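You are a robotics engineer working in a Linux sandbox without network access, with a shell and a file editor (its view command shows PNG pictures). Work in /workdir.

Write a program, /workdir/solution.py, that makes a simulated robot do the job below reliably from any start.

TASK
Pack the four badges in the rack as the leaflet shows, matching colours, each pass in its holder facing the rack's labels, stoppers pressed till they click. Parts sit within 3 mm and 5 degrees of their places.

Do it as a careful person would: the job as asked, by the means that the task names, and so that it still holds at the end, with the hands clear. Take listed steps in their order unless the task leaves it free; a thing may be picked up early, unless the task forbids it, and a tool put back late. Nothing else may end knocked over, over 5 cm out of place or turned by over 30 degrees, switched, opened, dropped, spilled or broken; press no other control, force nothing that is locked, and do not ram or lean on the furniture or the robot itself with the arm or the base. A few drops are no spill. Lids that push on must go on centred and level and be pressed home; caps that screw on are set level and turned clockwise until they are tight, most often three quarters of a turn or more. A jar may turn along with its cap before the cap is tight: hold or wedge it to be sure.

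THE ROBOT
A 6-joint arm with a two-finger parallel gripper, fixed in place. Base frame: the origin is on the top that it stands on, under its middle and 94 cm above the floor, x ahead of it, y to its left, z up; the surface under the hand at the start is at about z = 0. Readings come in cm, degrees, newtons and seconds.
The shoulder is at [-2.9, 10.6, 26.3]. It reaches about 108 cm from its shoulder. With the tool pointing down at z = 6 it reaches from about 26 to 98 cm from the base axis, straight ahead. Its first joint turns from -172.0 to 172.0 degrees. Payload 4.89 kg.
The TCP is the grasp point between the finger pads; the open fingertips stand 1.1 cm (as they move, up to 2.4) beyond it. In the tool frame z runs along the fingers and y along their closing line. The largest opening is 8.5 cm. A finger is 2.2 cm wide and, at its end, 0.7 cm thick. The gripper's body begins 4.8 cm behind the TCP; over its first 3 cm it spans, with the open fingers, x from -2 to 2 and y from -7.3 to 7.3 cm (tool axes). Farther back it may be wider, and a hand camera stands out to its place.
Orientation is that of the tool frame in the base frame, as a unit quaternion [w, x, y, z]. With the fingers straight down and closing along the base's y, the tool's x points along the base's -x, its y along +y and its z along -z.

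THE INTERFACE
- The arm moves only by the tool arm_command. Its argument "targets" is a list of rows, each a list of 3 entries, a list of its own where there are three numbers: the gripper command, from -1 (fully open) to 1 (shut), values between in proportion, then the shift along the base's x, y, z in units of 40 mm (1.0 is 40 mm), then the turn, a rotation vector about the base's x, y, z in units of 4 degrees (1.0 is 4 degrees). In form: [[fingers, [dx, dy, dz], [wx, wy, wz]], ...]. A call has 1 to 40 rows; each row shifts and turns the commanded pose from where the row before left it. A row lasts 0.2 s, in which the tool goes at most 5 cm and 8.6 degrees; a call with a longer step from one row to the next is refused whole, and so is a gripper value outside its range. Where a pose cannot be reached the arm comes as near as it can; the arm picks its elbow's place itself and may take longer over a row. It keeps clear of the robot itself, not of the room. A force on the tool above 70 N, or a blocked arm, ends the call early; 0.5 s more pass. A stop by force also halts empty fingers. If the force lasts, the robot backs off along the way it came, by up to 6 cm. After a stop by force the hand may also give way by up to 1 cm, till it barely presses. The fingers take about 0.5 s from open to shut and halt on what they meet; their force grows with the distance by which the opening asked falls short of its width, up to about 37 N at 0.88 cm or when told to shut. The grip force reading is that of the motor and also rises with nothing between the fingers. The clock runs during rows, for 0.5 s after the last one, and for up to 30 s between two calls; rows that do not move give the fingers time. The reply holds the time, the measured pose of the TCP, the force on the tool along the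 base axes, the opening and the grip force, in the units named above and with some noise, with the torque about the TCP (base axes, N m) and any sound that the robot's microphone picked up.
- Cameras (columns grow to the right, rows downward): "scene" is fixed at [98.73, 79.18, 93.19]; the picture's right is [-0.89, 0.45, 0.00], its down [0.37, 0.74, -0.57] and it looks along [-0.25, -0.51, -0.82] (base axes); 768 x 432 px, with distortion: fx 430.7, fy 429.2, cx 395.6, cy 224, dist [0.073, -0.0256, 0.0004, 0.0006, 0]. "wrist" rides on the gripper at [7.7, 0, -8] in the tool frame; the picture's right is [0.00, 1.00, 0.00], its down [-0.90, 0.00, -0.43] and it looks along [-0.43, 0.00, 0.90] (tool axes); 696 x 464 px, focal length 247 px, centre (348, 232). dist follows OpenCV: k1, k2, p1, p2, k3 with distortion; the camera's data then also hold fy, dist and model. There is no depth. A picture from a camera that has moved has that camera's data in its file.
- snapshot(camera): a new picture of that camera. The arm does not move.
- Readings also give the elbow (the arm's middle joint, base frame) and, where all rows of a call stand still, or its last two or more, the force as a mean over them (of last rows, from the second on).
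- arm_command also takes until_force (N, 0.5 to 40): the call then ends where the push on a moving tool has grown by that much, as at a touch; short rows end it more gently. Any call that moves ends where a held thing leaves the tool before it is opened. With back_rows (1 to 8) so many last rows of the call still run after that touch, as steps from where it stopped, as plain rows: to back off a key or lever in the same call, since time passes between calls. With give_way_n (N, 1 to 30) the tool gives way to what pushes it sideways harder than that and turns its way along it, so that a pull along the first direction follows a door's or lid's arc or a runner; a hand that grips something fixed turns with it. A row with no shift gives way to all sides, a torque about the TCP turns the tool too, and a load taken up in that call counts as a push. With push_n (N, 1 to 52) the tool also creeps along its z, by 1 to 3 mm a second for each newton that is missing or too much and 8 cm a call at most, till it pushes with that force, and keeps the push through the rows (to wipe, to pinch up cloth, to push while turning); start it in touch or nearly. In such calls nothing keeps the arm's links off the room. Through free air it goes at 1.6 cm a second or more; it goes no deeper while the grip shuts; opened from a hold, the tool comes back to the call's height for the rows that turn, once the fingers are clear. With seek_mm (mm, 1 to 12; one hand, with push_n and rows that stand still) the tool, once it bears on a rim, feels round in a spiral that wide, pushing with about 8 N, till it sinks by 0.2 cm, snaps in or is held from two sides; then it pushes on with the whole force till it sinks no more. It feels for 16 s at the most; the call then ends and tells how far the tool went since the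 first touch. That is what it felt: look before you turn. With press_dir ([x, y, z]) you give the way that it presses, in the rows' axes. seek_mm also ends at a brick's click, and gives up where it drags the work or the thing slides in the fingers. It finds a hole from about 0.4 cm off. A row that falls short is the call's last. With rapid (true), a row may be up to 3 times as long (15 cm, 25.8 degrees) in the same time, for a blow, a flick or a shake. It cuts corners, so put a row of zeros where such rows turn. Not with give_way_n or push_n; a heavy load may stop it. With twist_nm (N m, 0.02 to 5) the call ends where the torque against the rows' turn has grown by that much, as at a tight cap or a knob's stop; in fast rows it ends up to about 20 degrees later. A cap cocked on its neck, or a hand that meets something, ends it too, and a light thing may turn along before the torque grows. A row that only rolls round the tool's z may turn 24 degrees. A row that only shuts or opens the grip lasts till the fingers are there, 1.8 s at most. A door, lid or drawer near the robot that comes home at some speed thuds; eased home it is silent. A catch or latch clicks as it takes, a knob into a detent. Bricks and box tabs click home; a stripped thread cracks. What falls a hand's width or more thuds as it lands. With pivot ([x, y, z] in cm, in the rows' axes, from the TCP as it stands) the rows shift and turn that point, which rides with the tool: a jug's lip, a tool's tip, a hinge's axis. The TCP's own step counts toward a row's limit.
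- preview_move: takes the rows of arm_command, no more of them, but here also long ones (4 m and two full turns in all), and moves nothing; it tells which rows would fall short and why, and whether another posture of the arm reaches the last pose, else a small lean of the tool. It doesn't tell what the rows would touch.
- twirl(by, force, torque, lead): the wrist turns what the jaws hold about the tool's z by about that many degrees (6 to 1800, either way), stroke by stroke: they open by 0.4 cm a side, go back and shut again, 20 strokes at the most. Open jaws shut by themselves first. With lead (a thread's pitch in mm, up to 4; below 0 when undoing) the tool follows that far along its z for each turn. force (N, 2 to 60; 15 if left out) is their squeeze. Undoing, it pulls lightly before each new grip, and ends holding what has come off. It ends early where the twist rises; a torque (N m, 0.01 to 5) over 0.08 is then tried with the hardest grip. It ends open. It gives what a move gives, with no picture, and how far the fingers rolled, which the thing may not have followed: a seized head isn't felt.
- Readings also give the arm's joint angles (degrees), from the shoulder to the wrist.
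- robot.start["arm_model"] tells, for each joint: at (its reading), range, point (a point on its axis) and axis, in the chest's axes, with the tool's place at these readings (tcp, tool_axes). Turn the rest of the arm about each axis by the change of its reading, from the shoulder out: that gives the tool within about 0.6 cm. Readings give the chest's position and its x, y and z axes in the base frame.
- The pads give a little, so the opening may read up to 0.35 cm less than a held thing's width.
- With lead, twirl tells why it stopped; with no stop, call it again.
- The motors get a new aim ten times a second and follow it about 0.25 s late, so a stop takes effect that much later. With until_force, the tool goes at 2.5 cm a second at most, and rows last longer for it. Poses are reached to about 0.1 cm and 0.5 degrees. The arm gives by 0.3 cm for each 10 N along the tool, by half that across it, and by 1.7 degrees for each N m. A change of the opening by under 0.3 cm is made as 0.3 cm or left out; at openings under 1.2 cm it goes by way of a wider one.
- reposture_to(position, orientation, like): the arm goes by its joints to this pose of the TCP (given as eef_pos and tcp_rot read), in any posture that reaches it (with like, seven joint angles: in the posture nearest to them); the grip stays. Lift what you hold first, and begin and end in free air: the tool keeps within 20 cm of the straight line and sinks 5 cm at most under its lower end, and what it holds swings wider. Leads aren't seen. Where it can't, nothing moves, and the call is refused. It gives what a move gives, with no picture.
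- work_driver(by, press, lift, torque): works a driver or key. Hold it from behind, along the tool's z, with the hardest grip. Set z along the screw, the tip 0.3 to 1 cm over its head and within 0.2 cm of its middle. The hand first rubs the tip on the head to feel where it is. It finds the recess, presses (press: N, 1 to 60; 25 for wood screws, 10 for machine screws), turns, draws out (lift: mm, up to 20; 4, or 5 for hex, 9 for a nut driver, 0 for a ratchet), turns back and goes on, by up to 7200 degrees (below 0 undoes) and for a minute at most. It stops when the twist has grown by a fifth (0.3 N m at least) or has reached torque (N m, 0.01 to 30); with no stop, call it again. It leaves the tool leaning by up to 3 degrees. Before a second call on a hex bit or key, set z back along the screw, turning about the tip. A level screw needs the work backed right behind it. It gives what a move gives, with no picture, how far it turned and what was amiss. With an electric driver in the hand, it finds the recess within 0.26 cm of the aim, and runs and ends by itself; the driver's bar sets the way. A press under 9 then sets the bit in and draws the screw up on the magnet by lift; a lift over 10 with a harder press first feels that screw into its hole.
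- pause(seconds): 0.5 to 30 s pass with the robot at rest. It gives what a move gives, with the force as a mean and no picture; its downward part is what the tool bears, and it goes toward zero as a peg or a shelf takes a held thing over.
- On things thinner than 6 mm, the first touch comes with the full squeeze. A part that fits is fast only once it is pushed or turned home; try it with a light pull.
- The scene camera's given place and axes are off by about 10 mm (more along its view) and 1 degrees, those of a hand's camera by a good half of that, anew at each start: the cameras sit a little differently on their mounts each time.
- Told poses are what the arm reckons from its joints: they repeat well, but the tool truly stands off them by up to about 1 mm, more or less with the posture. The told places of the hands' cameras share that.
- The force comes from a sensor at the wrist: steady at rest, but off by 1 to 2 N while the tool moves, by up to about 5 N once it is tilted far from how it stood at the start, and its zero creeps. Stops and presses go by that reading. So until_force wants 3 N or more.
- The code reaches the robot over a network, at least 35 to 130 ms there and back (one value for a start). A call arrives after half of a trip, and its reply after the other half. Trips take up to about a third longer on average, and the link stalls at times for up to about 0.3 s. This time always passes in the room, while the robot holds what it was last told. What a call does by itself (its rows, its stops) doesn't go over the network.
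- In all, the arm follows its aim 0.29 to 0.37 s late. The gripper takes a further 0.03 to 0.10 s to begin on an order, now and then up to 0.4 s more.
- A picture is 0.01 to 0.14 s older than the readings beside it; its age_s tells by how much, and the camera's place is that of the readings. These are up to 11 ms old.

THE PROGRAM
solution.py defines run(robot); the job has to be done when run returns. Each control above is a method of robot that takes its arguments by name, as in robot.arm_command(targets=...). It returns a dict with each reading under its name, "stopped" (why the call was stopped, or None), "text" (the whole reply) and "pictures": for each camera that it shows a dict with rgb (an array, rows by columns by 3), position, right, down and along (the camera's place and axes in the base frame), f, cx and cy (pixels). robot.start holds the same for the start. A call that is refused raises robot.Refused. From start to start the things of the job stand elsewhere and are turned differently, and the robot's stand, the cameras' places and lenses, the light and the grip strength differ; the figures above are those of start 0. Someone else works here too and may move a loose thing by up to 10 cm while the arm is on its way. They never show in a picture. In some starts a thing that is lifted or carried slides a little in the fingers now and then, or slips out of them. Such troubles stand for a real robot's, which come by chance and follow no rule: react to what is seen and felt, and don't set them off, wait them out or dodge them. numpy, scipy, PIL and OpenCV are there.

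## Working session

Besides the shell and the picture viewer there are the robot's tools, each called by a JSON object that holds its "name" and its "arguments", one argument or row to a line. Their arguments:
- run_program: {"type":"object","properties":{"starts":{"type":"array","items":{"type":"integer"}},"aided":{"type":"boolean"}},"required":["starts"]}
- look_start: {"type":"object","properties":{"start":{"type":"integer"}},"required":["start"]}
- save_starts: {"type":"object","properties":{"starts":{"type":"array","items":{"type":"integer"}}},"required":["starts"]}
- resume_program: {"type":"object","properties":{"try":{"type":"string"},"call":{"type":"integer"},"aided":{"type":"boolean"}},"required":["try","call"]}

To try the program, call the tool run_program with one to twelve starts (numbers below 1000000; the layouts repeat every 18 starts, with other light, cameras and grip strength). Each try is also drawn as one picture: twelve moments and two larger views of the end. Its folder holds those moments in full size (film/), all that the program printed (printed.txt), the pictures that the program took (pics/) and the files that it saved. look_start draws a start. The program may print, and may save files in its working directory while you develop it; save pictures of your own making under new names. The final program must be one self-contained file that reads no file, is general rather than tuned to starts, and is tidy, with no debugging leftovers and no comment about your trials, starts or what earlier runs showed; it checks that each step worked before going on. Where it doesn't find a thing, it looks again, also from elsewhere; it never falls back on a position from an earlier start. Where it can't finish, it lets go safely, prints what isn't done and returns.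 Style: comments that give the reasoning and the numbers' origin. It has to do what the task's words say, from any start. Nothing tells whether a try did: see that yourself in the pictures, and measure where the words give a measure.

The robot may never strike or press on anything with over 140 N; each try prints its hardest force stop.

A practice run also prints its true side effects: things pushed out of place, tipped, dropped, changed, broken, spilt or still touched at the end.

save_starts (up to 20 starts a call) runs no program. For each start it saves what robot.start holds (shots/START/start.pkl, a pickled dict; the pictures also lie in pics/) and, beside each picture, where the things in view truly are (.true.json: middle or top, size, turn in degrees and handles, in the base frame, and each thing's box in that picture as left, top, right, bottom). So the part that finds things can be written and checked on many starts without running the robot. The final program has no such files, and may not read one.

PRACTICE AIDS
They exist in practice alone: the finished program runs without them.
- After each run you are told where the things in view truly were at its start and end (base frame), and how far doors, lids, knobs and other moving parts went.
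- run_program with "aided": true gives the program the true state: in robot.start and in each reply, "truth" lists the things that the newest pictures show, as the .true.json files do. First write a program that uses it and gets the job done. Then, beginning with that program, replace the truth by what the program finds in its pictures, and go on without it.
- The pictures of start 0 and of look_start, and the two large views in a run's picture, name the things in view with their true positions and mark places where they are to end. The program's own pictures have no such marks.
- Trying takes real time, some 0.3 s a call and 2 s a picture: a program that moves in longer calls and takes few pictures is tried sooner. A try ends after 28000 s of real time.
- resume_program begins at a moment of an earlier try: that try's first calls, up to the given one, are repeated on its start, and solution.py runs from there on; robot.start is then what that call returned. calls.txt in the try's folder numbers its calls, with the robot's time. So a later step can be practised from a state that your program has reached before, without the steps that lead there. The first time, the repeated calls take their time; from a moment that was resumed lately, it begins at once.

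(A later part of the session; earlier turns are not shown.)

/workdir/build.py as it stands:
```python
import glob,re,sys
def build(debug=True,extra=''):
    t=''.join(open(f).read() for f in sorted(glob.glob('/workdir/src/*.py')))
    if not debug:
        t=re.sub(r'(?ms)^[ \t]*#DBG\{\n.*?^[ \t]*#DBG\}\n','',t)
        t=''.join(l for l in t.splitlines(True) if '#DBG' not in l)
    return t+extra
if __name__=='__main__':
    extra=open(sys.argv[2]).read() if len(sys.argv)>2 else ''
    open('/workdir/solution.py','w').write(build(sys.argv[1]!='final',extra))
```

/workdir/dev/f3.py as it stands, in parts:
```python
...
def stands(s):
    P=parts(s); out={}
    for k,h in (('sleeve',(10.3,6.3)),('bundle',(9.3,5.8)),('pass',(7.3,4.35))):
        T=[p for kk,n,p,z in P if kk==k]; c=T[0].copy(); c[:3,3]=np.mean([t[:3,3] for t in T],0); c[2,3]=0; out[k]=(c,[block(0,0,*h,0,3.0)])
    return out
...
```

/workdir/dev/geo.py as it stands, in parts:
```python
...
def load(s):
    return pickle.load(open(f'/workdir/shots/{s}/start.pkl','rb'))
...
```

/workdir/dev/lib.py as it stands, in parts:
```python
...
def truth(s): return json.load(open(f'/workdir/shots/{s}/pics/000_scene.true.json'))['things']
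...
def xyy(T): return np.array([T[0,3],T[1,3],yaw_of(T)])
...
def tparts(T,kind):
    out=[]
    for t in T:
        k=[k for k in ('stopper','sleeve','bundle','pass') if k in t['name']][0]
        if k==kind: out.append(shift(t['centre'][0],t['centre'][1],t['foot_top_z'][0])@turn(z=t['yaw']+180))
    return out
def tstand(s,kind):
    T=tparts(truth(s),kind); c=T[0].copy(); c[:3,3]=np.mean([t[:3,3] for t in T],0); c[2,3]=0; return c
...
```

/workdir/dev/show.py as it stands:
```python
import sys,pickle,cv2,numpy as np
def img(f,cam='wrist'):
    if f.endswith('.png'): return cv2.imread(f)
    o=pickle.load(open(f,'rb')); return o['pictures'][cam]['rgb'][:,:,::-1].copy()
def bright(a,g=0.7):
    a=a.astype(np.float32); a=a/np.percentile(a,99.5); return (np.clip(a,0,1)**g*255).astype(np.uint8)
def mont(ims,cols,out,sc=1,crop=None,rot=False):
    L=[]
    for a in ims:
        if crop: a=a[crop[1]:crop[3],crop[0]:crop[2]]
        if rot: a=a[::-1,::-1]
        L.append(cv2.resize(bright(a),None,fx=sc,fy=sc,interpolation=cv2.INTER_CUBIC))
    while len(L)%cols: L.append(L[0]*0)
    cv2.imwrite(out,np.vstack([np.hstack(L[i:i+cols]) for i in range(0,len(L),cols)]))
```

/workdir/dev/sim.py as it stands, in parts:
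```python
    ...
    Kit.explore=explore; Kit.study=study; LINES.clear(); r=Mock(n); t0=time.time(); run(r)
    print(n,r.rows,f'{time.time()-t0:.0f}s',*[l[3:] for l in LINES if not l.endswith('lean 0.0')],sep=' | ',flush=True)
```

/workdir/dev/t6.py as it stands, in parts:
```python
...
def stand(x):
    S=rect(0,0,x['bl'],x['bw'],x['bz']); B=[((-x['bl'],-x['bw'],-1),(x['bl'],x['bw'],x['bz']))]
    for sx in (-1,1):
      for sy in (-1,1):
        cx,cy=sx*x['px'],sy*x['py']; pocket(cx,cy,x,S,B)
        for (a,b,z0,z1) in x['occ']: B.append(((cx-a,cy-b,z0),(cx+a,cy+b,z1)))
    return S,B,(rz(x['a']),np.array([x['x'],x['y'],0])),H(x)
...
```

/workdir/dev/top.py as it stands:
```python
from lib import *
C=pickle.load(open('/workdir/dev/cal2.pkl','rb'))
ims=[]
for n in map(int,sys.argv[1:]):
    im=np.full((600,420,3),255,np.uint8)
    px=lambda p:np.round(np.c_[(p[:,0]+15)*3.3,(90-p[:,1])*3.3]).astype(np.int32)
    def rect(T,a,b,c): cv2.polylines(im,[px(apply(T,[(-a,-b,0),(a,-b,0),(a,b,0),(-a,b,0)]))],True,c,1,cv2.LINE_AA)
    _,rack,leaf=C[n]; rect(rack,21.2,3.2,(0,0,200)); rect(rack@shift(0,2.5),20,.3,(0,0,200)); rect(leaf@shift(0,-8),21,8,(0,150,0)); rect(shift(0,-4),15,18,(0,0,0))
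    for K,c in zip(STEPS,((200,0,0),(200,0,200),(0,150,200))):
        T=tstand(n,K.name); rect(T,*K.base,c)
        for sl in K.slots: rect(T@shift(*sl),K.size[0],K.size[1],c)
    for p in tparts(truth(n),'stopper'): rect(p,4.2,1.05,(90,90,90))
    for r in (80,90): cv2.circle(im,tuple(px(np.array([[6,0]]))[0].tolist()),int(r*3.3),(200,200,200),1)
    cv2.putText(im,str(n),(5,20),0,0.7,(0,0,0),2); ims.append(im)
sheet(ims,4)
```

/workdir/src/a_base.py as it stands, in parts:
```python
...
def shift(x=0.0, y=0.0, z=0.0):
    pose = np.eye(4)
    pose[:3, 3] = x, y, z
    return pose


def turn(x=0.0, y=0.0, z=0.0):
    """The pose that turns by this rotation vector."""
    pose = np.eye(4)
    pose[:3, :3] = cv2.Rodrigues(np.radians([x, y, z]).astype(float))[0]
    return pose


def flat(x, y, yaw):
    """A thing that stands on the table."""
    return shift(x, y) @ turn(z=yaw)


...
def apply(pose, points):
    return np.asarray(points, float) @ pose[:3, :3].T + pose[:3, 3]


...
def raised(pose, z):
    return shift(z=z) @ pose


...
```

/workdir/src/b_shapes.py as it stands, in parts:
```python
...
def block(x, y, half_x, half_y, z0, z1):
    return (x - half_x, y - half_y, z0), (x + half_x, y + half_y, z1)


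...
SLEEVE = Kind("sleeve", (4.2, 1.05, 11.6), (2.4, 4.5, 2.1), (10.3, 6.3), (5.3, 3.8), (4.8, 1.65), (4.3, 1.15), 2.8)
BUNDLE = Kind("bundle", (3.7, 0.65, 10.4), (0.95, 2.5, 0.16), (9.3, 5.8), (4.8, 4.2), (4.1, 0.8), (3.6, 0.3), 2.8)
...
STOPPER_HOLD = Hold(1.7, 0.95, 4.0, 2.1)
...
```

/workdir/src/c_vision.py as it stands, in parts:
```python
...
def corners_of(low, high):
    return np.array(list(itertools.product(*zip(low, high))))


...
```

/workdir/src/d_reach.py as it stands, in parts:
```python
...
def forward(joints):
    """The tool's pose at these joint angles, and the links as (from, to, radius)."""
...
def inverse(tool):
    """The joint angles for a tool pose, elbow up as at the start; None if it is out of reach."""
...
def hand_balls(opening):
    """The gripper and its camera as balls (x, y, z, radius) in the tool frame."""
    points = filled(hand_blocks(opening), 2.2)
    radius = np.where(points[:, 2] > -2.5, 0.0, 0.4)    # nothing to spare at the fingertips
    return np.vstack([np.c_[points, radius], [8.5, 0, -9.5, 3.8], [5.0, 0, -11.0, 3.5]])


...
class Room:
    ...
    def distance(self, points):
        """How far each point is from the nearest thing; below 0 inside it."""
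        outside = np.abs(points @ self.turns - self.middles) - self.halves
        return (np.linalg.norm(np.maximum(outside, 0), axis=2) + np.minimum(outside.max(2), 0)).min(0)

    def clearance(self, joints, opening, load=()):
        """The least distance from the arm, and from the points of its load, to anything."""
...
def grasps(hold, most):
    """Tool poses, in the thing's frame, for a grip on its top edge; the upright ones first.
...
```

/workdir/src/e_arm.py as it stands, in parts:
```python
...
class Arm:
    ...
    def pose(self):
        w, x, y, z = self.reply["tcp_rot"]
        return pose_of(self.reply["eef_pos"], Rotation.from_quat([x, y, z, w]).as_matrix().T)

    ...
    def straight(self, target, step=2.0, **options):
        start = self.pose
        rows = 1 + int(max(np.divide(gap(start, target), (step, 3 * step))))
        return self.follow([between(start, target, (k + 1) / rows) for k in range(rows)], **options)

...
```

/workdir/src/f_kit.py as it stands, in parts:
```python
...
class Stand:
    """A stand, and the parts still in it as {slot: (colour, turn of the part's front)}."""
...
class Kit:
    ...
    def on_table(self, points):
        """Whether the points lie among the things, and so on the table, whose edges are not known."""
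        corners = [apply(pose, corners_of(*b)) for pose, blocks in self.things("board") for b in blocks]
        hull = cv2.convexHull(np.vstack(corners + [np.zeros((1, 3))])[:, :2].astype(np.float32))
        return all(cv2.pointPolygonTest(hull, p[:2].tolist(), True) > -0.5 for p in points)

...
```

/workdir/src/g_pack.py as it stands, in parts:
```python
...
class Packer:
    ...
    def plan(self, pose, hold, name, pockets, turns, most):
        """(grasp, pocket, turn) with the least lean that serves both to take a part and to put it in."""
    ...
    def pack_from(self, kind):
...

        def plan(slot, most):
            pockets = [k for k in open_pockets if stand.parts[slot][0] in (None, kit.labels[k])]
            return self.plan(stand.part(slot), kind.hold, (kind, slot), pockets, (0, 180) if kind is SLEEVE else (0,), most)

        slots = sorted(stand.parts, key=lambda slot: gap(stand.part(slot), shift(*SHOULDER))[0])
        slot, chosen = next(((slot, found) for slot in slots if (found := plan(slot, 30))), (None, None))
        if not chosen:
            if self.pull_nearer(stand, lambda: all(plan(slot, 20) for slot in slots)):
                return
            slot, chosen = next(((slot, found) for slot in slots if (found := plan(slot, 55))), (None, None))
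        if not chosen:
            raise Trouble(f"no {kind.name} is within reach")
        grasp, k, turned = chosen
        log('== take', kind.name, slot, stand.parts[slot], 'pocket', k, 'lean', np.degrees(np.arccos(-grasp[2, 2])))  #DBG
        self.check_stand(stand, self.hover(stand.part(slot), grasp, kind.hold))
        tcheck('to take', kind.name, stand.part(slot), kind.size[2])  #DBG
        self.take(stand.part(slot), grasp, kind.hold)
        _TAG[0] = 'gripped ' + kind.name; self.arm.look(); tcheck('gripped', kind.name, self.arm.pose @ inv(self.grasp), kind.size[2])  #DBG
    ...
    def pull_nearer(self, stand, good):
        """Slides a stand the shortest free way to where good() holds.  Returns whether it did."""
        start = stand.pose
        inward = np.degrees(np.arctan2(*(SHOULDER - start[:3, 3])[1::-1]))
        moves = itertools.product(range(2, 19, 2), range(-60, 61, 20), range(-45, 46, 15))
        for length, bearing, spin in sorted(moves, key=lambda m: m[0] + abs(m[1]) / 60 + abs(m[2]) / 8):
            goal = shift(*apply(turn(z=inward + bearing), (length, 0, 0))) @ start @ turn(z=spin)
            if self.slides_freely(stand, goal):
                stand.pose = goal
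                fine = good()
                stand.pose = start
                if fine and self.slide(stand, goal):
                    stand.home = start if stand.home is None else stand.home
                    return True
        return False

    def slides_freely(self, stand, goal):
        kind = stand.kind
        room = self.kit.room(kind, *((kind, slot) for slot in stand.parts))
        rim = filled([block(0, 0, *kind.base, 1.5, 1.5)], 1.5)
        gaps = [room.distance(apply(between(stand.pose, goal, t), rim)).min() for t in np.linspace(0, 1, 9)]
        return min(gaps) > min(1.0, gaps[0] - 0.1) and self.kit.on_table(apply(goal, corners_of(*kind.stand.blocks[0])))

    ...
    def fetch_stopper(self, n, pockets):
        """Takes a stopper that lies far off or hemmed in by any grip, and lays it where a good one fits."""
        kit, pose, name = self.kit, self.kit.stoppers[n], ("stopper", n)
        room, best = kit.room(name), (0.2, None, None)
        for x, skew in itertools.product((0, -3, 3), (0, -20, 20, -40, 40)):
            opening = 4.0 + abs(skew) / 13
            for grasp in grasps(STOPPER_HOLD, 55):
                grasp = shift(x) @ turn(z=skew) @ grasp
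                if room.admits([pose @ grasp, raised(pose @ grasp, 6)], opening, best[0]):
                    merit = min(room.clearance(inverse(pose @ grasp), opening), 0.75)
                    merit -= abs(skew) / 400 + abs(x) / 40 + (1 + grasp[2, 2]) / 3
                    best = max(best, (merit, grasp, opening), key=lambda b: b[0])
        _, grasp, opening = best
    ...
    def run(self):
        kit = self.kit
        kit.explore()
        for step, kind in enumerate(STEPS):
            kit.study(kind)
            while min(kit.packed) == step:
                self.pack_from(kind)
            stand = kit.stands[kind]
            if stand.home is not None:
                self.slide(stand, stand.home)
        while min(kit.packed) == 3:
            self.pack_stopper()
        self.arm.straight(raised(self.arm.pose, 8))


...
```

View /workdir/v/a.png

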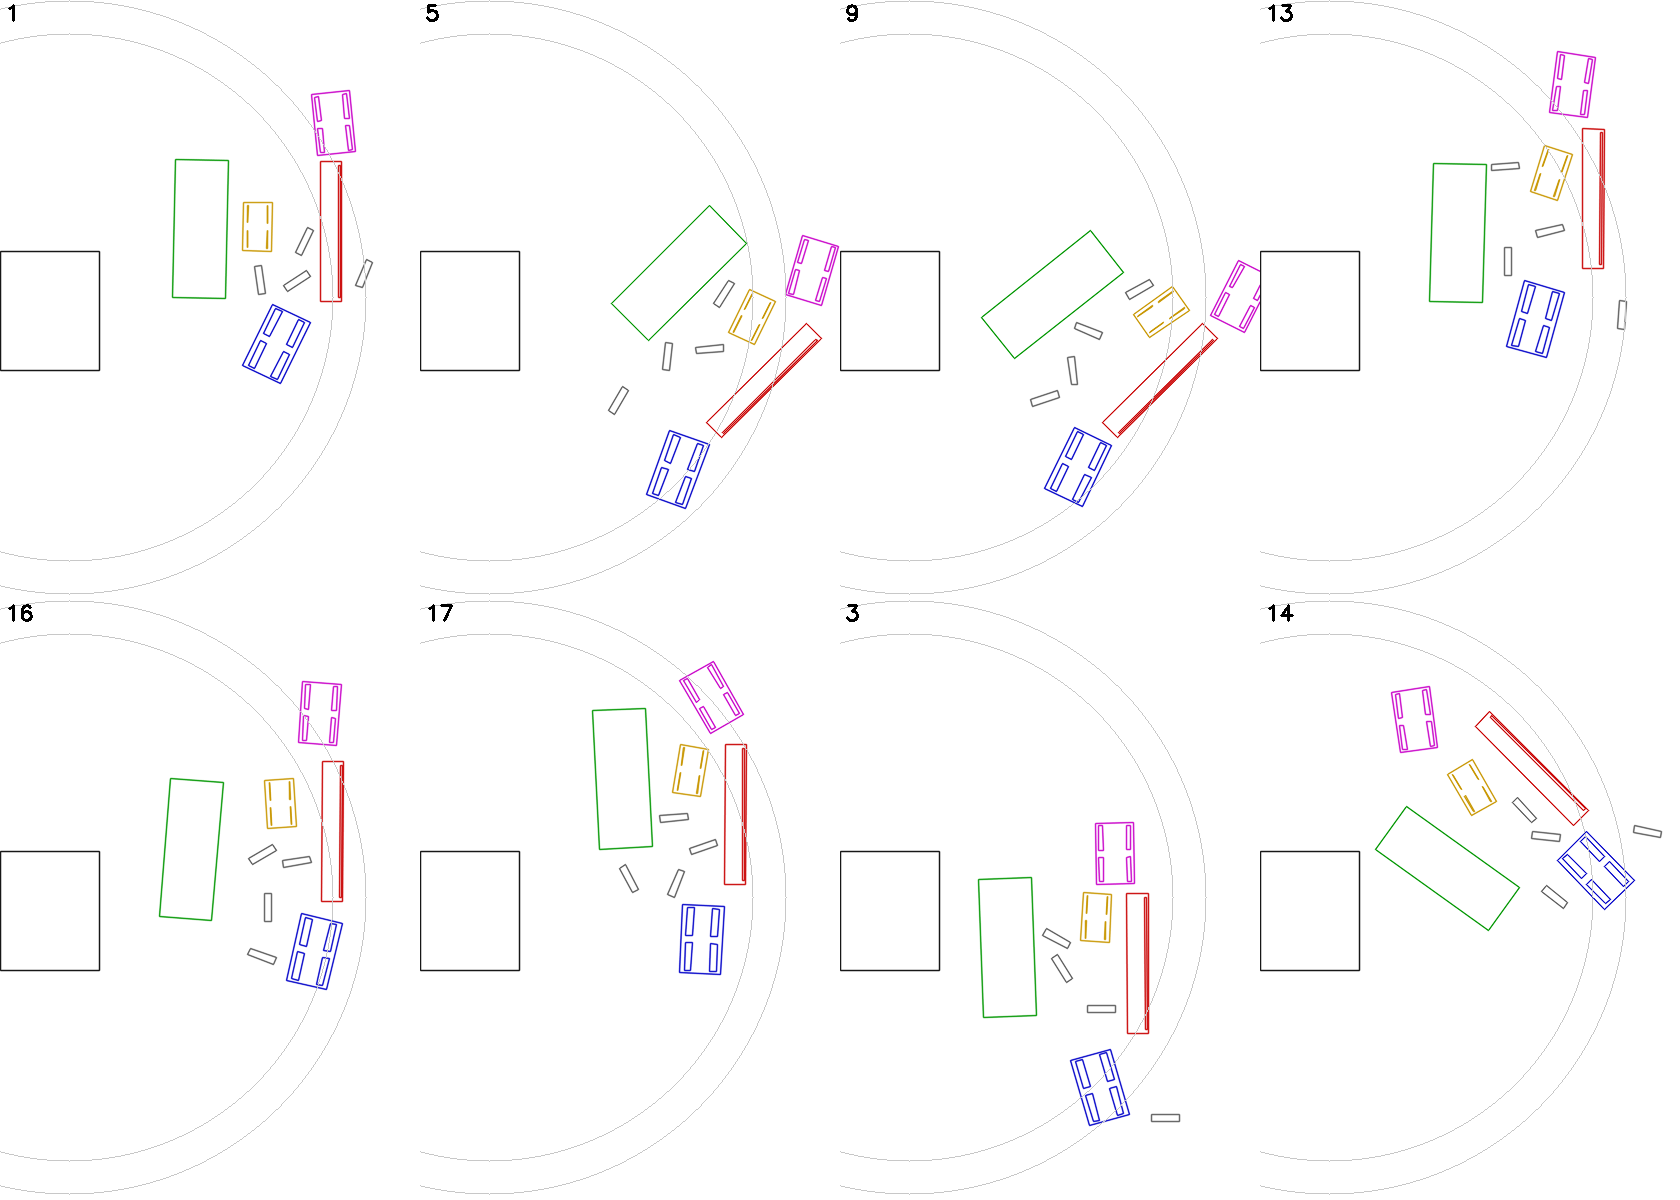

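```bash
cd /workdir; python - <<'E'
t=open('src/g_pack.py').read()
t=t.replace("self.kit.on_table(apply(goal, corners_of(*kind.stand.blocks[0])))","self.kit.on_table(apply(goal, corners_of(*block(0, 0, 3, 3, 0, 0))))")
t=t.replace("""        self.arm.straight(raised(self.arm.pose, 8))
""","")
open('src/g_pack.py','w').write(t)
t=open('dev/sim.py').read()
t=t.replace("sep=' | ',flush=True)","sep='|',flush=True)").replace("l[3:] for","l[3:].replace('take ','').replace('pocket ','p').replace('.0','').replace(', ',',').replace('lean ','L').replace('bundle','B').replace('sleeve','S') for")
open('dev/sim.py','w').write(t)
E
cd dev; (timeout 550 python sim.py 1 5 9  > /tmp/s1.txt 2>&1 &) ; timeout 550 python sim.py 13 14 15 16 17 > /tmp/s2.txt 2>&1; sleep 5; cut -c1-900 /tmp/s1.txt /tmp/s2.txt
```

```text
1|2074|7s|B (4.8,-4.2) ('orange',0) p0 L10|B (-4.8,-4.2) ('blue',0) p2 L25|B (-4.8,4.2) ('green',0) p3 L20|stopper [77,17,65] p3 L10
Not done: no bundle is within reach
5|861|18s|rolls 4 35 4 17|S (-5.3,3.8) (None,0) p2 L10|S (5.3,3.8) (None,0) p3 L30|study B 1|B (4.8,-4.2) ('orange',0) p0 L30|B (-4.8,-4.2) ('blue',0) p2 L45|UBLE no B is within reach
13|2085|7s|S (-5.3,3.8) (None,0) p3 L20|B (4.8,-4.2) ('orange',0) p0 L10|B (4.8,4.2) ('black',0) p1 L30|B (-4.8,-4.2) ('blue',0) p2 L30|B (-4.8,4.2) ('green',0) p3 L20|pass (3.8,-3) ('green',0) p3 L15|stopper [60,11,90] p3 L10
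14|1998|5s|fetch stopper [102,20,-11] to [67,22,124] [-4,-0,-160] L30
15|1960|4s|B (-4.8,4.2) ('green',0) p3 L10
16|2012|5s|B (-4.8,-4.2) ('blue',0) p2 L20|B (4.8,4.2) ('black',0) p1 L25|B (-4.8,4.2) ('green',0) p3 L20|study pass 1
17|2033|5s|study B 1|B (4.8,4.2) ('black',0) p1 L5|B (-4.8,4.2) ('green',0) p3 L20
```

```bash
cd /workdir/dev; sed -i "s/if not l.endswith('lean 0.0')/if not (l.endswith('lean 0.0') and 'take' in l)/" sim.py; cat /tmp/s1.txt | tail -2; cat > f5.py <<'E'
from lib import *
C=pickle.load(open('/workdir/dev/cal2.pkl','rb'))
class A: pass
for n in (5,9):
    k=Kit(A()); _,k.rack,k.leaflet=C[n]; k.stoppers=[flat(*xyy(p)) for p in tparts(truth(n),'stopper')]
    for K in STEPS: k.stands[K]=Stand(K,tstand(n,K.name))
    k.stands[SLEEVE].parts={}; k.packed=[1]*4
    st=k.stands[BUNDLE]; print(n,xyy(st.pose),xyy(k.rack))
    for empty in ([(4.8,-4.2)],[(4.8,-4.2),(-4.8,-4.2)]):
        st.parts={s:(None,0) for s in BUNDLE.slots if s not in empty}
        room=k.room(BUNDLE)
        for x,y in empty:
            for g in grasps(BUNDLE.handle,60):
                G=st.pose@shift(x,y+np.sign(y)*BUNDLE.handle_offset)@g
                q=[inverse(raised(G,z)) for z in (0,4.5)]
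                if all(a is not None for a in q): print(len(empty),(x,y),round(np.degrees(np.arcsin(g[0,2]))),q[0].round(),q[1][2].round(),[round(room.clearance(a,BUNDLE.handle.opening),1) for a in q])
E
python f5.py
```

```text
5|861|18s|rolls 4 35 4 17|S (-5.3,3.8) (None,0) p2 L10|S (5.3,3.8) (None,0) p3 L30|study B 1|B (4.8,-4.2) ('orange',0) p0 L30|B (-4.8,-4.2) ('blue',0) p2 L45|UBLE no B is within reach
9|2086|15s|S (5.3,3.8) (None,0) p3 L5|B (4.8,-4.2) ('orange',0) p0 L35|slide B [-3,-12,-45] (4.8,-4.2) L20|B (-4.8,-4.2) ('blue',0) p2 L15|B (-4.8,4.2) ('green',0) p3 L20|slide B [-6,10,45] (4.8,-4.2) L20
5 [ 103.65    8.18 -106.  ] [  89.05  -25.18 -135.34]
1 (4.8, -4.2) -5 [-7. 80. 18. 99. 85. 99.] 16.0 [np.float64(-1.0), np.float64(1.6)]
1 (4.8, -4.2) -5 [ -7.  80.  18.  99.  85. -81.] 16.0 [np.float64(0.6), np.float64(1.6)]
1 (4.8, -4.2) -10 [ -8.  78.  23. 102.  80.  98.] 22.0 [np.float64(-0.3), np.float64(1.5)]
1 (4.8, -4.2) -10 [ -8.  78.  23. 102.  80. -82.] 22.0 [np.float64(0.6), np.float64(1.5)]
1 (4.8, -4.2) -15 [-10.  76.  27. 105.  75.  96.] 26.0 [np.float64(0.4), np.float64(1.3)]
1 (4.8, -4.2) -15 [-10.  76.  27. 105.  75. -84.] 26.0 [np.float64(0.6), np.float64(1.3)]
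1 (4.8, -4.2) -20 [-11.  75.  30. 107.  70.  95.] 29.0 [np.float64(0.6), np.float64(1.2)]
1 (4.8, -4.2) -20 [-11.  75.  30. 107.  70. -85.] 29.0 [np.float64(0.6), np.float64(1.2)]
1 (4.8, -4.2) -25 [-13.  75.  33. 109.  65.  94.] 32.0 [np.float64(0.6), np.float64(1.3)]
1 (4.8, -4.2) -25 [-13.  75.  33. 109.  65. -86.] 32.0 [np.float64(0.6), np.float64(1.3)]
1 (4.8, -4.2) -30 [-14.  74.  35. 110.  60.  92.] 34.0 [np.float64(0.6), np.float64(1.3)]
1 (4.8, -4.2) -30 [-14.  74.  35. 110.  60. -88.] 34.0 [np.float64(0.6), np.float64(1.3)]
1 (4.8, -4.2) -35 [-15.  74.  36. 111.  55.  91.] 36.0 [np.float64(0.5), np.float64(1.1)]
1 (4.8, -4.2) -35 [-15.  74.  36. 111.  55. -89.] 36.0 [np.float64(0.5), np.float64(1.2)]
1 (4.8, -4.2) -40 [-16.  75.  37. 112.  50.  90.] 38.0 [np.float64(0.0), np.float64(0.7)]
1 (4.8, -4.2) -40 [-16.  75.  37. 112.  50. -90.] 38.0 [np.float64(0.0), np.float64(1.2)]
1 (4.8, -4.2) -45 [-17.  75.  38. 112.  45.  88.] 39.0 [np.float64(-0.1), np.float64(0.7)]
1 (4.8, -4.2) -45 [-17.  75.  38. 112.  45. -92.] 39.0 [np.float64(-0.1), np.float64(1.3)]
1 (4.8, -4.2) -50 [-19.  76.  38. 112.  40.  86.] 39.0 [np.float64(-0.2), np.float64(0.6)]
1 (4.8, -4.2) -50 [-19.  76.  38. 112.  40. -94.] 39.0 [np.float64(-0.3), np.float64(0.6)]
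1 (4.8, -4.2) -55 [-19.  77.  38. 111.  35.  84.] 40.0 [np.float64(-0.3), np.float64(-0.0)]
1 (4.8, -4.2) -55 [-19.  77.  38. 111.  35. -96.] 40.0 [np.float64(-1.5), np.float64(-0.0)]
1 (4.8, -4.2) -60 [-20.  79.  38. 109.  30.  82.] 40.0 [np.float64(-0.5), np.float64(-0.5)]
1 (4.8, -4.2) -60 [-20.  79.  38. 109.  30. -98.] 40.0 [np.float64(-2.7), np.float64(-0.5)]
2 (4.8, -4.2) -5 [-7. 80. 18. 99. 85. 99.] 16.0 [np.float64(0.6), np.float64(1.6)]
2 (4.8, -4.2) -5 [ -7.  80.  18.  99.  85. -81.] 16.0 [np.float64(0.6), np.float64(1.6)]
2 (4.8, -4.2) -10 [ -8.  78.  23. 102.  80.  98.] 22.0 [np.float64(0.6), np.float64(1.5)]
2 (4.8, -4.2) -10 [ -8.  78.  23. 102.  80. -82.] 22.0 [np.float64(0.6), np.float64(1.5)]
2 (4.8, -4.2) -15 [-10.  76.  27. 105.  75.  96.] 26.0 [np.float64(0.6), np.float64(1.3)]
2 (4.8, -4.2) -15 [-10.  76.  27. 105.  75. -84.] 26.0 [np.float64(0.6), np.float64(1.3)]
2 (4.8, -4.2) -20 [-11.  75.  30. 107.  70.  95.] 29.0 [np.float64(0.6), np.float64(1.2)]
2 (4.8, -4.2) -20 [-11.  75.  30. 107.  70. -85.] 29.0 [np.float64(0.6), np.float64(1.2)]
2 (4.8, -4.2) -25 [-13.  75.  33. 109.  65.  94.] 32.0 [np.float64(0.6), np.float64(1.3)]
2 (4.8, -4.2) -25 [-13.  75.  33. 109.  65. -86.] 32.0 [np.float64(0.6), np.float64(1.3)]
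2 (4.8, -4.2) -30 [-14.  74.  35. 110.  60.  92.] 34.0 [np.float64(0.6), np.float64(1.3)]
2 (4.8, -4.2) -30 [-14.  74.  35. 110.  60. -88.] 34.0 [np.float64(0.6), np.float64(1.3)]
2 (4.8, -4.2) -35 [-15.  74.  36. 111.  55.  91.] 36.0 [np.float64(0.5), np.float64(1.1)]
2 (4.8, -4.2) -35 [-15.  74.  36. 111.  55. -89.] 36.0 [np.float64(0.5), np.float64(1.2)]
2 (4.8, -4.2) -40 [-16.  75.  37. 112.  50.  90.] 38.0 [np.float64(0.0), np.float64(0.7)]
2 (4.8, -4.2) -40 [-16.  75.  37. 112.  50. -90.] 38.0 [np.float64(0.0), np.float64(1.2)]
2 (4.8, -4.2) -45 [-17.  75.  38. 112.  45.  88.] 39.0 [np.float64(-0.1), np.float64(0.7)]
2 (4.8, -4.2) -45 [-17.  75.  38. 112.  45. -92.] 39.0 [np.float64(-0.1), np.float64(1.3)]
2 (4.8, -4.2) -50 [-19.  76.  38. 112.  40.  86.] 39.0 [np.float64(-0.2), np.float64(0.6)]
2 (4.8, -4.2) -50 [-19.  76.  38. 112.  40. -94.] 39.0 [np.float64(-0.3), np.float64(0.6)]
2 (4.8, -4.2) -55 [-19.  77.  38. 111.  35.  84.] 40.0 [np.float64(-0.3), np.float64(-0.0)]
2 (4.8, -4.2) -55 [-19.  77.  38. 111.  35. -96.] 40.0 [np.float64(-1.5), np.float64(-0.0)]
2 (4.8, -4.2) -60 [-20.  79.  38. 109.  30.  82.] 40.0 [np.float64(-0.5), np.float64(-0.5)]
2 (4.8, -4.2) -60 [-20.  79.  38. 109.  30. -98.] 40.0 [np.float64(-2.7), np.float64(-0.5)]
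2 (-4.8, -4.2) -25 [ -6.  83.  16. 103.  65. 101.] 15.0 [np.float64(-0.4), np.float64(1.3)]
2 (-4.8, -4.2) -25 [ -6.  83.  16. 103.  65. -79.] 15.0 [np.float64(-0.4), np.float64(1.3)]
2 (-4.8, -4.2) -30 [ -8.  81.  21. 107.  60. 100.] 21.0 [np.float64(0.6), np.float64(0.8)]
2 (-4.8, -4.2) -30 [ -8.  81.  21. 107.  60. -80.] 21.0 [np.float64(0.6), np.float64(0.8)]
2 (-4.8, -4.2) -35 [ -9.  81.  25. 110.  55.  99.] 25.0 [np.float64(0.6), np.float64(0.6)]
2 (-4.8, -4.2) -35 [ -9.  81.  25. 110.  55. -81.] 25.0 [np.float64(0.6), np.float64(0.6)]
2 (-4.8, -4.2) -40 [-10.  80.  27. 112.  50.  98.] 28.0 [np.float64(0.6), np.float64(0.6)]
2 (-4.8, -4.2) -40 [-10.  80.  27. 112.  50. -82.] 28.0 [np.float64(0.6), np.float64(0.6)]
2 (-4.8, -4.2) -45 [-11.  80.  29. 114.  45.  97.] 30.0 [np.float64(0.6), np.float64(0.6)]
2 (-4.8, -4.2) -45 [-11.  80.  29. 114.  45. -83.] 30.0 [np.float64(0.6), np.float64(0.6)]
2 (-4.8, -4.2) -50 [-12.  81.  30. 116.  40.  96.] 32.0 [np.float64(0.6), np.float64(0.6)]
2 (-4.8, -4.2) -50 [-12.  81.  30. 116.  40. -84.] 32.0 [np.float64(-0.3), np.float64(0.6)]
2 (-4.8, -4.2) -55 [-13.  82.  31. 117.  35.  95.] 33.0 [np.float64(0.4), np.float64(0.6)]
2 (-4.8, -4.2) -55 [-13.  82.  31. 117.  35. -85.] 33.0 [np.float64(-1.5), np.float64(0.6)]
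2 (-4.8, -4.2) -60 [-14.  83.  31. 118.  30.  94.] 33.0 [np.float64(-0.5), np.float64(0.6)]
2 (-4.8, -4.2) -60 [-14.  83.  31. 118.  30. -86.] 33.0 [np.float64(-2.7), np.float64(0.6)]
9 [ 106.6    0.3 -117. ] [  81.84  -25.19 -135.26]
1 (4.8, -4.2) -15 [-14.  82.  15. 101.  75. 104.] 14.0 [np.float64(0.1), np.float64(1.3)]
1 (4.8, -4.2) -15 [-14.  82.  15. 101.  75. -76.] 14.0 [np.float64(-4.5), np.float64(-1.0)]
1 (4.8, -4.2) -20 [-15.  79.  22. 106.  70. 103.] 21.0 [np.float64(0.6), np.float64(1.2)]
1 (4.8, -4.2) -20 [-15.  79.  22. 106.  70. -77.] 21.0 [np.float64(-4.2), np.float64(-1.9)]
1 (4.8, -4.2) -25 [-16.  78.  27. 110.  65. 102.] 27.0 [np.float64(0.6), np.float64(1.3)]
1 (4.8, -4.2) -25 [-16.  78.  27. 110.  65. -78.] 27.0 [np.float64(-4.0), np.float64(-2.9)]
1 (4.8, -4.2) -30 [-18.  77.  31. 113.  60. 101.] 31.0 [np.float64(-0.4), np.float64(1.3)]
1 (4.8, -4.2) -30 [-18.  77.  31. 113.  60. -79.] 31.0 [np.float64(-4.1), np.float64(-3.8)]
1 (4.8, -4.2) -35 [-19.  76.  33. 116.  55. 100.] 34.0 [np.float64(-1.6), np.float64(0.8)]
1 (4.8, -4.2) -35 [-19.  76.  33. 116.  55. -80.] 34.0 [np.float64(-4.0), np.float64(-3.7)]
1 (4.8, -4.2) -40 [-20.  76.  36. 118.  50.  99.] 36.0 [np.float64(-2.7), np.float64(-0.2)]
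1 (4.8, -4.2) -40 [-20.  76.  36. 118.  50. -81.] 36.0 [np.float64(-3.8), np.float64(-3.6)]
1 (4.8, -4.2) -45 [-21.  77.  37. 120.  45.  98.] 38.0 [np.float64(-3.7), np.float64(-0.8)]
1 (4.8, -4.2) -45 [-21.  77.  37. 120.  45. -82.] 38.0 [np.float64(-3.7), np.float64(-3.6)]
1 (4.8, -4.2) -50 [-22.  78.  38. 122.  40.  98.] 40.0 [np.float64(-4.5), np.float64(-1.5)]
1 (4.8, -4.2) -50 [-22.  78.  38. 122.  40. -82.] 40.0 [np.float64(-4.5), np.float64(-3.5)]
1 (4.8, -4.2) -55 [-23.  79.  39. 123.  35.  97.] 41.0 [np.float64(-4.4), np.float64(-2.4)]
1 (4.8, -4.2) -55 [-23.  79.  39. 123.  35. -83.] 41.0 [np.float64(-4.4), np.float64(-3.4)]
1 (4.8, -4.2) -60 [-24.  80.  39. 124.  30.  96.] 41.0 [np.float64(-4.6), np.float64(-3.3)]
1 (4.8, -4.2) -60 [-24.  80.  39. 124.  30. -84.] 41.0 [np.float64(-4.6), np.float64(-3.4)]
2 (4.8, -4.2) -15 [-14.  82.  15. 101.  75. 104.] 14.0 [np.float64(0.1), np.float64(1.3)]
2 (4.8, -4.2) -15 [-14.  82.  15. 101.  75. -76.] 14.0 [np.float64(-4.5), np.float64(-1.0)]
2 (4.8, -4.2) -20 [-15.  79.  22. 106.  70. 103.] 21.0 [np.float64(0.6), np.float64(1.2)]
2 (4.8, -4.2) -20 [-15.  79.  22. 106.  70. -77.] 21.0 [np.float64(-4.2), np.float64(-1.9)]
2 (4.8, -4.2) -25 [-16.  78.  27. 110.  65. 102.] 27.0 [np.float64(0.6), np.float64(1.3)]
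2 (4.8, -4.2) -25 [-16.  78.  27. 110.  65. -78.] 27.0 [np.float64(-4.0), np.float64(-2.9)]
2 (4.8, -4.2) -30 [-18.  77.  31. 113.  60. 101.] 31.0 [np.float64(-0.4), np.float64(1.3)]
2 (4.8, -4.2) -30 [-18.  77.  31. 113.  60. -79.] 31.0 [np.float64(-4.1), np.float64(-3.8)]
2 (4.8, -4.2) -35 [-19.  76.  33. 116.  55. 100.] 34.0 [np.float64(-1.6), np.float64(0.8)]
2 (4.8, -4.2) -35 [-19.  76.  33. 116.  55. -80.] 34.0 [np.float64(-4.0), np.float64(-3.7)]
2 (4.8, -4.2) -40 [-20.  76.  36. 118.  50.  99.] 36.0 [np.float64(-2.7), np.float64(-0.2)]
2 (4.8, -4.2) -40 [-20.  76.  36. 118.  50. -81.] 36.0 [np.float64(-3.8), np.float64(-3.6)]
2 (4.8, -4.2) -45 [-21.  77.  37. 120.  45.  98.] 38.0 [np.float64(-3.7), np.float64(-0.8)]
2 (4.8, -4.2) -45 [-21.  77.  37. 120.  45. -82.] 38.0 [np.float64(-3.7), np.float64(-3.6)]
2 (4.8, -4.2) -50 [-22.  78.  38. 122.  40.  98.] 40.0 [np.float64(-4.5), np.float64(-1.5)]
2 (4.8, -4.2) -50 [-22.  78.  38. 122.  40. -82.] 40.0 [np.float64(-4.5), np.float64(-3.5)]
2 (4.8, -4.2) -55 [-23.  79.  39. 123.  35.  97.] 41.0 [np.float64(-4.4), np.float64(-2.4)]
2 (4.8, -4.2) -55 [-23.  79.  39. 123.  35. -83.] 41.0 [np.float64(-4.4), np.float64(-3.4)]
2 (4.8, -4.2) -60 [-24.  80.  39. 124.  30.  96.] 41.0 [np.float64(-4.6), np.float64(-3.3)]
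2 (4.8, -4.2) -60 [-24.  80.  39. 124.  30. -84.] 41.0 [np.float64(-4.6), np.float64(-3.4)]
2 (-4.8, -4.2) -40 [-14.  87.  14. 112.  51. 107.] 16.0 [np.float64(-2.8), np.float64(-0.5)]
2 (-4.8, -4.2) -40 [-14.  87.  14. 112.  51. -73.] 16.0 [np.float64(-2.8), np.float64(-0.5)]
2 (-4.8, -4.2) -45 [-15.  86.  19. 117.  46. 107.] 21.0 [np.float64(-2.4), np.float64(0.0)]
2 (-4.8, -4.2) -45 [-15.  86.  19. 117.  46. -73.] 21.0 [np.float64(-2.4), np.float64(0.0)]
2 (-4.8, -4.2) -50 [-16.  86.  21. 120.  41. 107.] 24.0 [np.float64(-2.6), np.float64(0.0)]
2 (-4.8, -4.2) -50 [-16.  86.  21. 120.  41. -73.] 24.0 [np.float64(-2.6), np.float64(0.0)]
2 (-4.8, -4.2) -55 [-17.  87.  22. 124.  36. 107.] 26.0 [np.float64(-3.0), np.float64(-0.3)]
2 (-4.8, -4.2) -55 [-17.  87.  22. 124.  36. -73.] 26.0 [np.float64(-3.0), np.float64(-0.3)]
2 (-4.8, -4.2) -60 [-18.  89.  22. 127.  31. 108.] 26.0 [np.float64(-3.7), np.float64(-1.1)]
2 (-4.8, -4.2) -60 [-18.  89.  22. 127.  31. -72.] 26.0 [np.float64(-3.7), np.float64(-1.1)]
```

```bash
cd /workdir/dev; cat > f6.py <<'E'
from lib import *
C=pickle.load(open('/workdir/dev/cal2.pkl','rb'))
class A: pass
def parts(room,q,op):
    tool,links=forward(q); h=hand_balls(op); out=[(room.distance(apply(tool,h[:,:3]))-h[:,3]).min()]
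    for a,b,r in links: out.append(room.distance(np.linspace(a,b,20)).min()-r)
    return np.array(out)
for n in (3,7,14):
    k=Kit(A()); _,k.rack,k.leaflet=C[n]; k.stoppers=sorted([flat(*xyy(p)) for p in tparts(truth(n),'stopper')],key=lambda p:-np.linalg.norm(p[:2,3]))
    for K in STEPS: k.stands[K]=Stand(K,tstand(n,K.name)); k.stands[K].parts={}
    k.packed=[4]*4; pose=k.stoppers[0]; room=k.room(('stopper',0)); print(n,xyy(pose),'leaflet',xyy(k.leaflet))
    res=[]
    for x,skew in itertools.product((0,-2,2,-3,3,-3.5,3.5),range(-40,41,10)):
        op=4+abs(skew)/13
        for g in grasps(STOPPER_HOLD,65):
            G=pose@shift(x)@turn(z=skew)@g; q=inverse(G)
            if q is not None:
                c=parts(room,q,op); res.append((min(c[0]+1,c[1:].min()),x,skew,round(np.degrees(np.arcsin(g[0,2]))),q.round(),c.round(1)))
    res.sort(key=lambda r:-r[0])
    for r in res[:3]+[r for r in res if r[2]==0][:2]: print('  ',*r[1:])
E
python f6.py; python top.py 7 5 2 12
```

```text
3 [ 83.4 -66.8   1. ] leaflet [ 43.52 -14.83 -87.85]
   -3.5 -30 40 [-54.  75.  48. 160.  74. 160.] [ 1.2 -0.4  5.7  4.7  9.   7.8  4.7]
   -3.5 -40 40 [-52.  75.  48. 163.  82. 170.] [ 1.3 -0.4  6.1  5.4  8.7  7.4  4.9]
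   -3.5 -40 35 [-52.  75.  45. 154.  83. -11.] [-0.3 -0.5  6.1  5.9 10.7  9.6  5.7]
   -3.5 0 40 [-59.  80.  34. 137.  56. -52.] [-1.5 -1.5  2.   2.5 11.1 10.3  4.8]
   -3.5 0 40 [-59.  80.  34. 137.  56. 128.] [ 0.9 -1.5  2.   2.5 11.1 10.3  4.8]
7 [  98.4   42.3 -130. ] leaflet [ 53.91  18.52 -44.1 ]
   3 -40 -25 [  17.   77.   34.  136.   93. -174.] [0.9 1.4 5.5 6.9 4.6 4.6 1. ]
   3.5 -20 -20 [ 14.  79.  29. 127.  85. 165.] [1.1 0.9 4.5 5.9 6.2 6.1 0.9]
   2 -20 -25 [ 15.  79.  31. 134.  84. 166.] [1.1 0.8 4.4 5.8 5.  4.9 1. ]
   3.5 0 -20 [ 13.  80.  24. 121.  78. 144.] [0.9 0.  3.1 4.4 6.8 6.6 0.8]
   3 0 -25 [ 12.  78.  31. 130.  75. 145.] [ 0.9  1.   4.2  5.7  6.3  5.9 -0. ]
14 [102.3  19.9 -11. ] leaflet [ 46.34  15.39 -35.63]
   -3.5 10 35 [  5.  69.  58. 162.  94.   5.] [-0.1  0.6 10.9 10.2  3.4  3.   4.2]
   -3.5 20 35 [  3.  69.  59. 163.  87.  -5.] [-0.3  0.6 10.9  9.3  4.9  4.6  5.6]
   -3.5 0 35 [  7.  70.  55. 159. 100.  15.] [ 0.3  0.6 10.8 10.9  2.   1.9  3.4]
   -3.5 0 35 [  7.  70.  55. 159. 100.  15.] [ 0.3  0.6 10.8 10.9  2.   1.9  3.4]
   -3.5 0 35 [   7.   70.   55.  159.  100. -165.] [ 0.9  0.6 10.8 10.9  2.   1.9  3.4]
```

View /workdir/v/a.png

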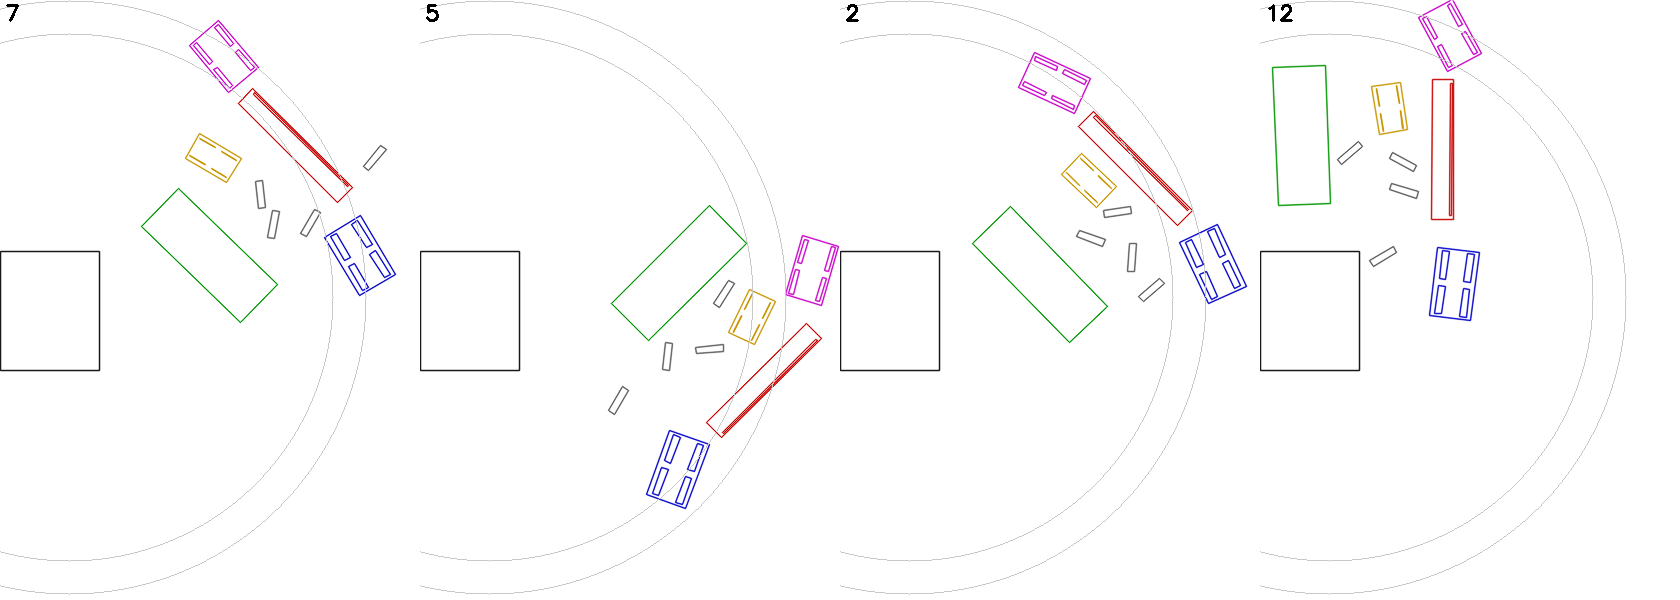

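```bash
cd /workdir; python - <<'E'
t=open('src/g_pack.py').read()
t=t.replace("""            if self.pull_nearer(stand, lambda: all(plan(slot, 20) for slot in slots)):
                return
""","""            if len(slots) < 4 and any(self.pull_nearer(stand, lambda: all(plan(slot, most) for slot in slots[::-1]))
                                      for most in (20, 30)):
                return
""")
t=t.replace("range(-45, 46, 15))","range(-75, 76, 15))")
t=t.replace("itertools.product((0, -3, 3), (0, -20, 20, -40, 40))","itertools.product((0, -2, 2, -3.5, 3.5), (0, -15, 15, -30, 30))")
t=t.replace("best = kit.room(name), (0.2, None, None)","best = kit.room(name), (-1.2, None, None)")
open('src/g_pack.py','w').write(t)
E
cd dev; (timeout 550 python sim.py 5 9 1 > /tmp/s1.txt 2>&1 &) ; timeout 550 python sim.py 3 7 14 > /tmp/s2.txt 2>&1; sleep 25; cut -c1-900 /tmp/s1.txt /tmp/s2.txt; cd ..; python build.py dbg
```

```text
5|2001|13s|rolls 4 35 4 17|S (-5.3,3.8) (None,0) p2 L10|S (5.3,3.8) (None,0) p3 L30|study B 1|B (4.8,-4.2) ('orange',0) p0 L30|slide B [1,-2,-60] (4.8,-4.2) L15|B (4.8,4.2) ('black',0) p1 L10|B (-4.8,-4.2) ('blue',0) p2 L25|B (-4.8,4.2) ('green',0) p3 L30|slide B [-2,0,60] (4.8,-4.2) L10|study pass 1|pass (3.8,-3) ('green',0) p3 L25|pass (3.8,3) ('blue',0) p2 L5|stopper [73,-16,5] p3 L20
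9|2086|9s|S (5.3,3.8) (None,0) p3 L5|B (4.8,-4.2) ('orange',0) p0 L35|slide B [-3,-12,-45] (4.8,-4.2) L20|B (-4.8,-4.2) ('blue',0) p2 L15|B (-4.8,4.2) ('green',0) p3 L20|slide B [-6,10,45] (4.8,-4.2) L20
1|2074|5s|B (4.8,-4.2) ('orange',0) p0 L10|B (-4.8,-4.2) ('blue',0) p2 L25|slide B [-1,-6,-45] (4.8,-4.2) L0|B (-4.8,4.2) ('green',0) p3 L20|slide B [-3,5,45] (4.8,-4.2) L0|stopper [77,17,65] p3 L10
3|2036|5s|fetch stopper [83,-67,1] to [63,-36,91] [-5,1,-30] L40
7|2118|6s|S (-5.3,3.8) (None,0) p2 L20|slide S [-1,-2,15] (-5.3,-3.8) L0|S (5.3,3.8) (None,0) p3 L20|slide S [1,2,-15] (-5.3,-3.8) L0|study B 1|B (4.8,4.2) ('black',0) p1 L10|B (-4.8,4.2) ('green',0) p3 L25|fetch stopper [98,42,-130] to [77,26,-40] [3,-0,165] L25
14|1982|5s|fetch stopper [102,20,-11] to [67,22,124] [-5,-1,30] L35
```

{"name": "run_program", "arguments": {
  "starts": [4],
  "aided": true
}}

```text
start 4: the program ran to its end; ended at 138 s after 72 calls; force stops 0; side effects: pack sleeve is still touched; picture: runs/016_start4/film.png
truly, at the start (base frame, cm): clear badge sleeve middle [92.2, -14.4, 6.8], turned 157.0 degrees; orange lanyard bundle middle [15.7, -40.4, 6.2], turned 166.0 degrees; visitor pass middle [27.7, -32.0, 5.3], turned -180.0 degrees; clear badge sleeve middle [82.4, -10.2, 6.8], turned 157.0 degrees; black lanyard bundle middle [17.8, -32.2, 6.2], turned 166.0 degrees; staff pass middle [27.7, -38.0, 5.3], turned -180.0 degrees; clear badge sleeve middle [89.2, -21.4, 6.8], turned 157.0 degrees; blue lanyard bundle middle [6.4, -38.0, 6.2], turned 166.0 degrees; contractor pass middle [35.3, -32.0, 5.3], turned -180.0 degrees; clear badge sleeve middle [79.4, -17.2, 6.8], turned 157.0 degrees; green lanyard bundle middle [8.5, -29.8, 6.2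], turned 166.0 degrees; press pass middle [35.3, -37.8, 5.3], turned -180.0 degrees; sleeve stopper middle [59.7, -36.2, 0.9], turned -20.0 degrees; sleeve stopper middle [85.1, -37.8, 0.9], turned 131.0 degrees; sleeve stopper middle [72.6, -34.6, 0.9], turned 36.0 degrees; sleeve stopper middle [48.8, -32.9, 0.9], turned -12.0 degrees
truly, at the end (base frame, cm): clear badge sleeve middle [92.2, -14.4, 6.8], turned 157.0 degrees; orange lanyard bundle middle [15.7, -40.4, 6.2], turned 166.0 degrees; visitor pass middle [27.7, -32.0, 5.3], turned -180.0 degrees; clear badge sleeve middle [82.4, -10.2, 6.8], turned 157.0 degrees; black lanyard bundle middle [17.8, -32.2, 6.2], turned 166.0 degrees; staff pass middle [27.7, -38.0, 5.3], turned -180.0 degrees; clear badge sleeve middle [89.2, -21.4, 6.8], turned 157.0 degrees; blue lanyard bundle middle [6.4, -38.0, 6.2], turned 166.0 degrees; contractor pass middle [35.3, -32.0, 5.3], turned -180.0 degrees; clear badge sleeve middle [61.6, -19.8, 10.5], turned 180.0 degrees; green lanyard bundle middle [8.5, -29.8, 6.2], turned 166.0 degrees; press pass middle [35.3, -37.8, 5.3], turned -180.0 degrees; sleeve stopper middle [59.7, -36.2, 0.9], turned -20.0 degrees; sleeve stopper middle [85.1, -37.8, 0.9], turned 131.0 degrees; sleeve stopper middle [72.6, -34.6, 0.9], turned 36.0 degrees; sleeve stopper middle [48.8, -32.9, 0.9], turned -12.0 degrees
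Not done: the part would not go in
```

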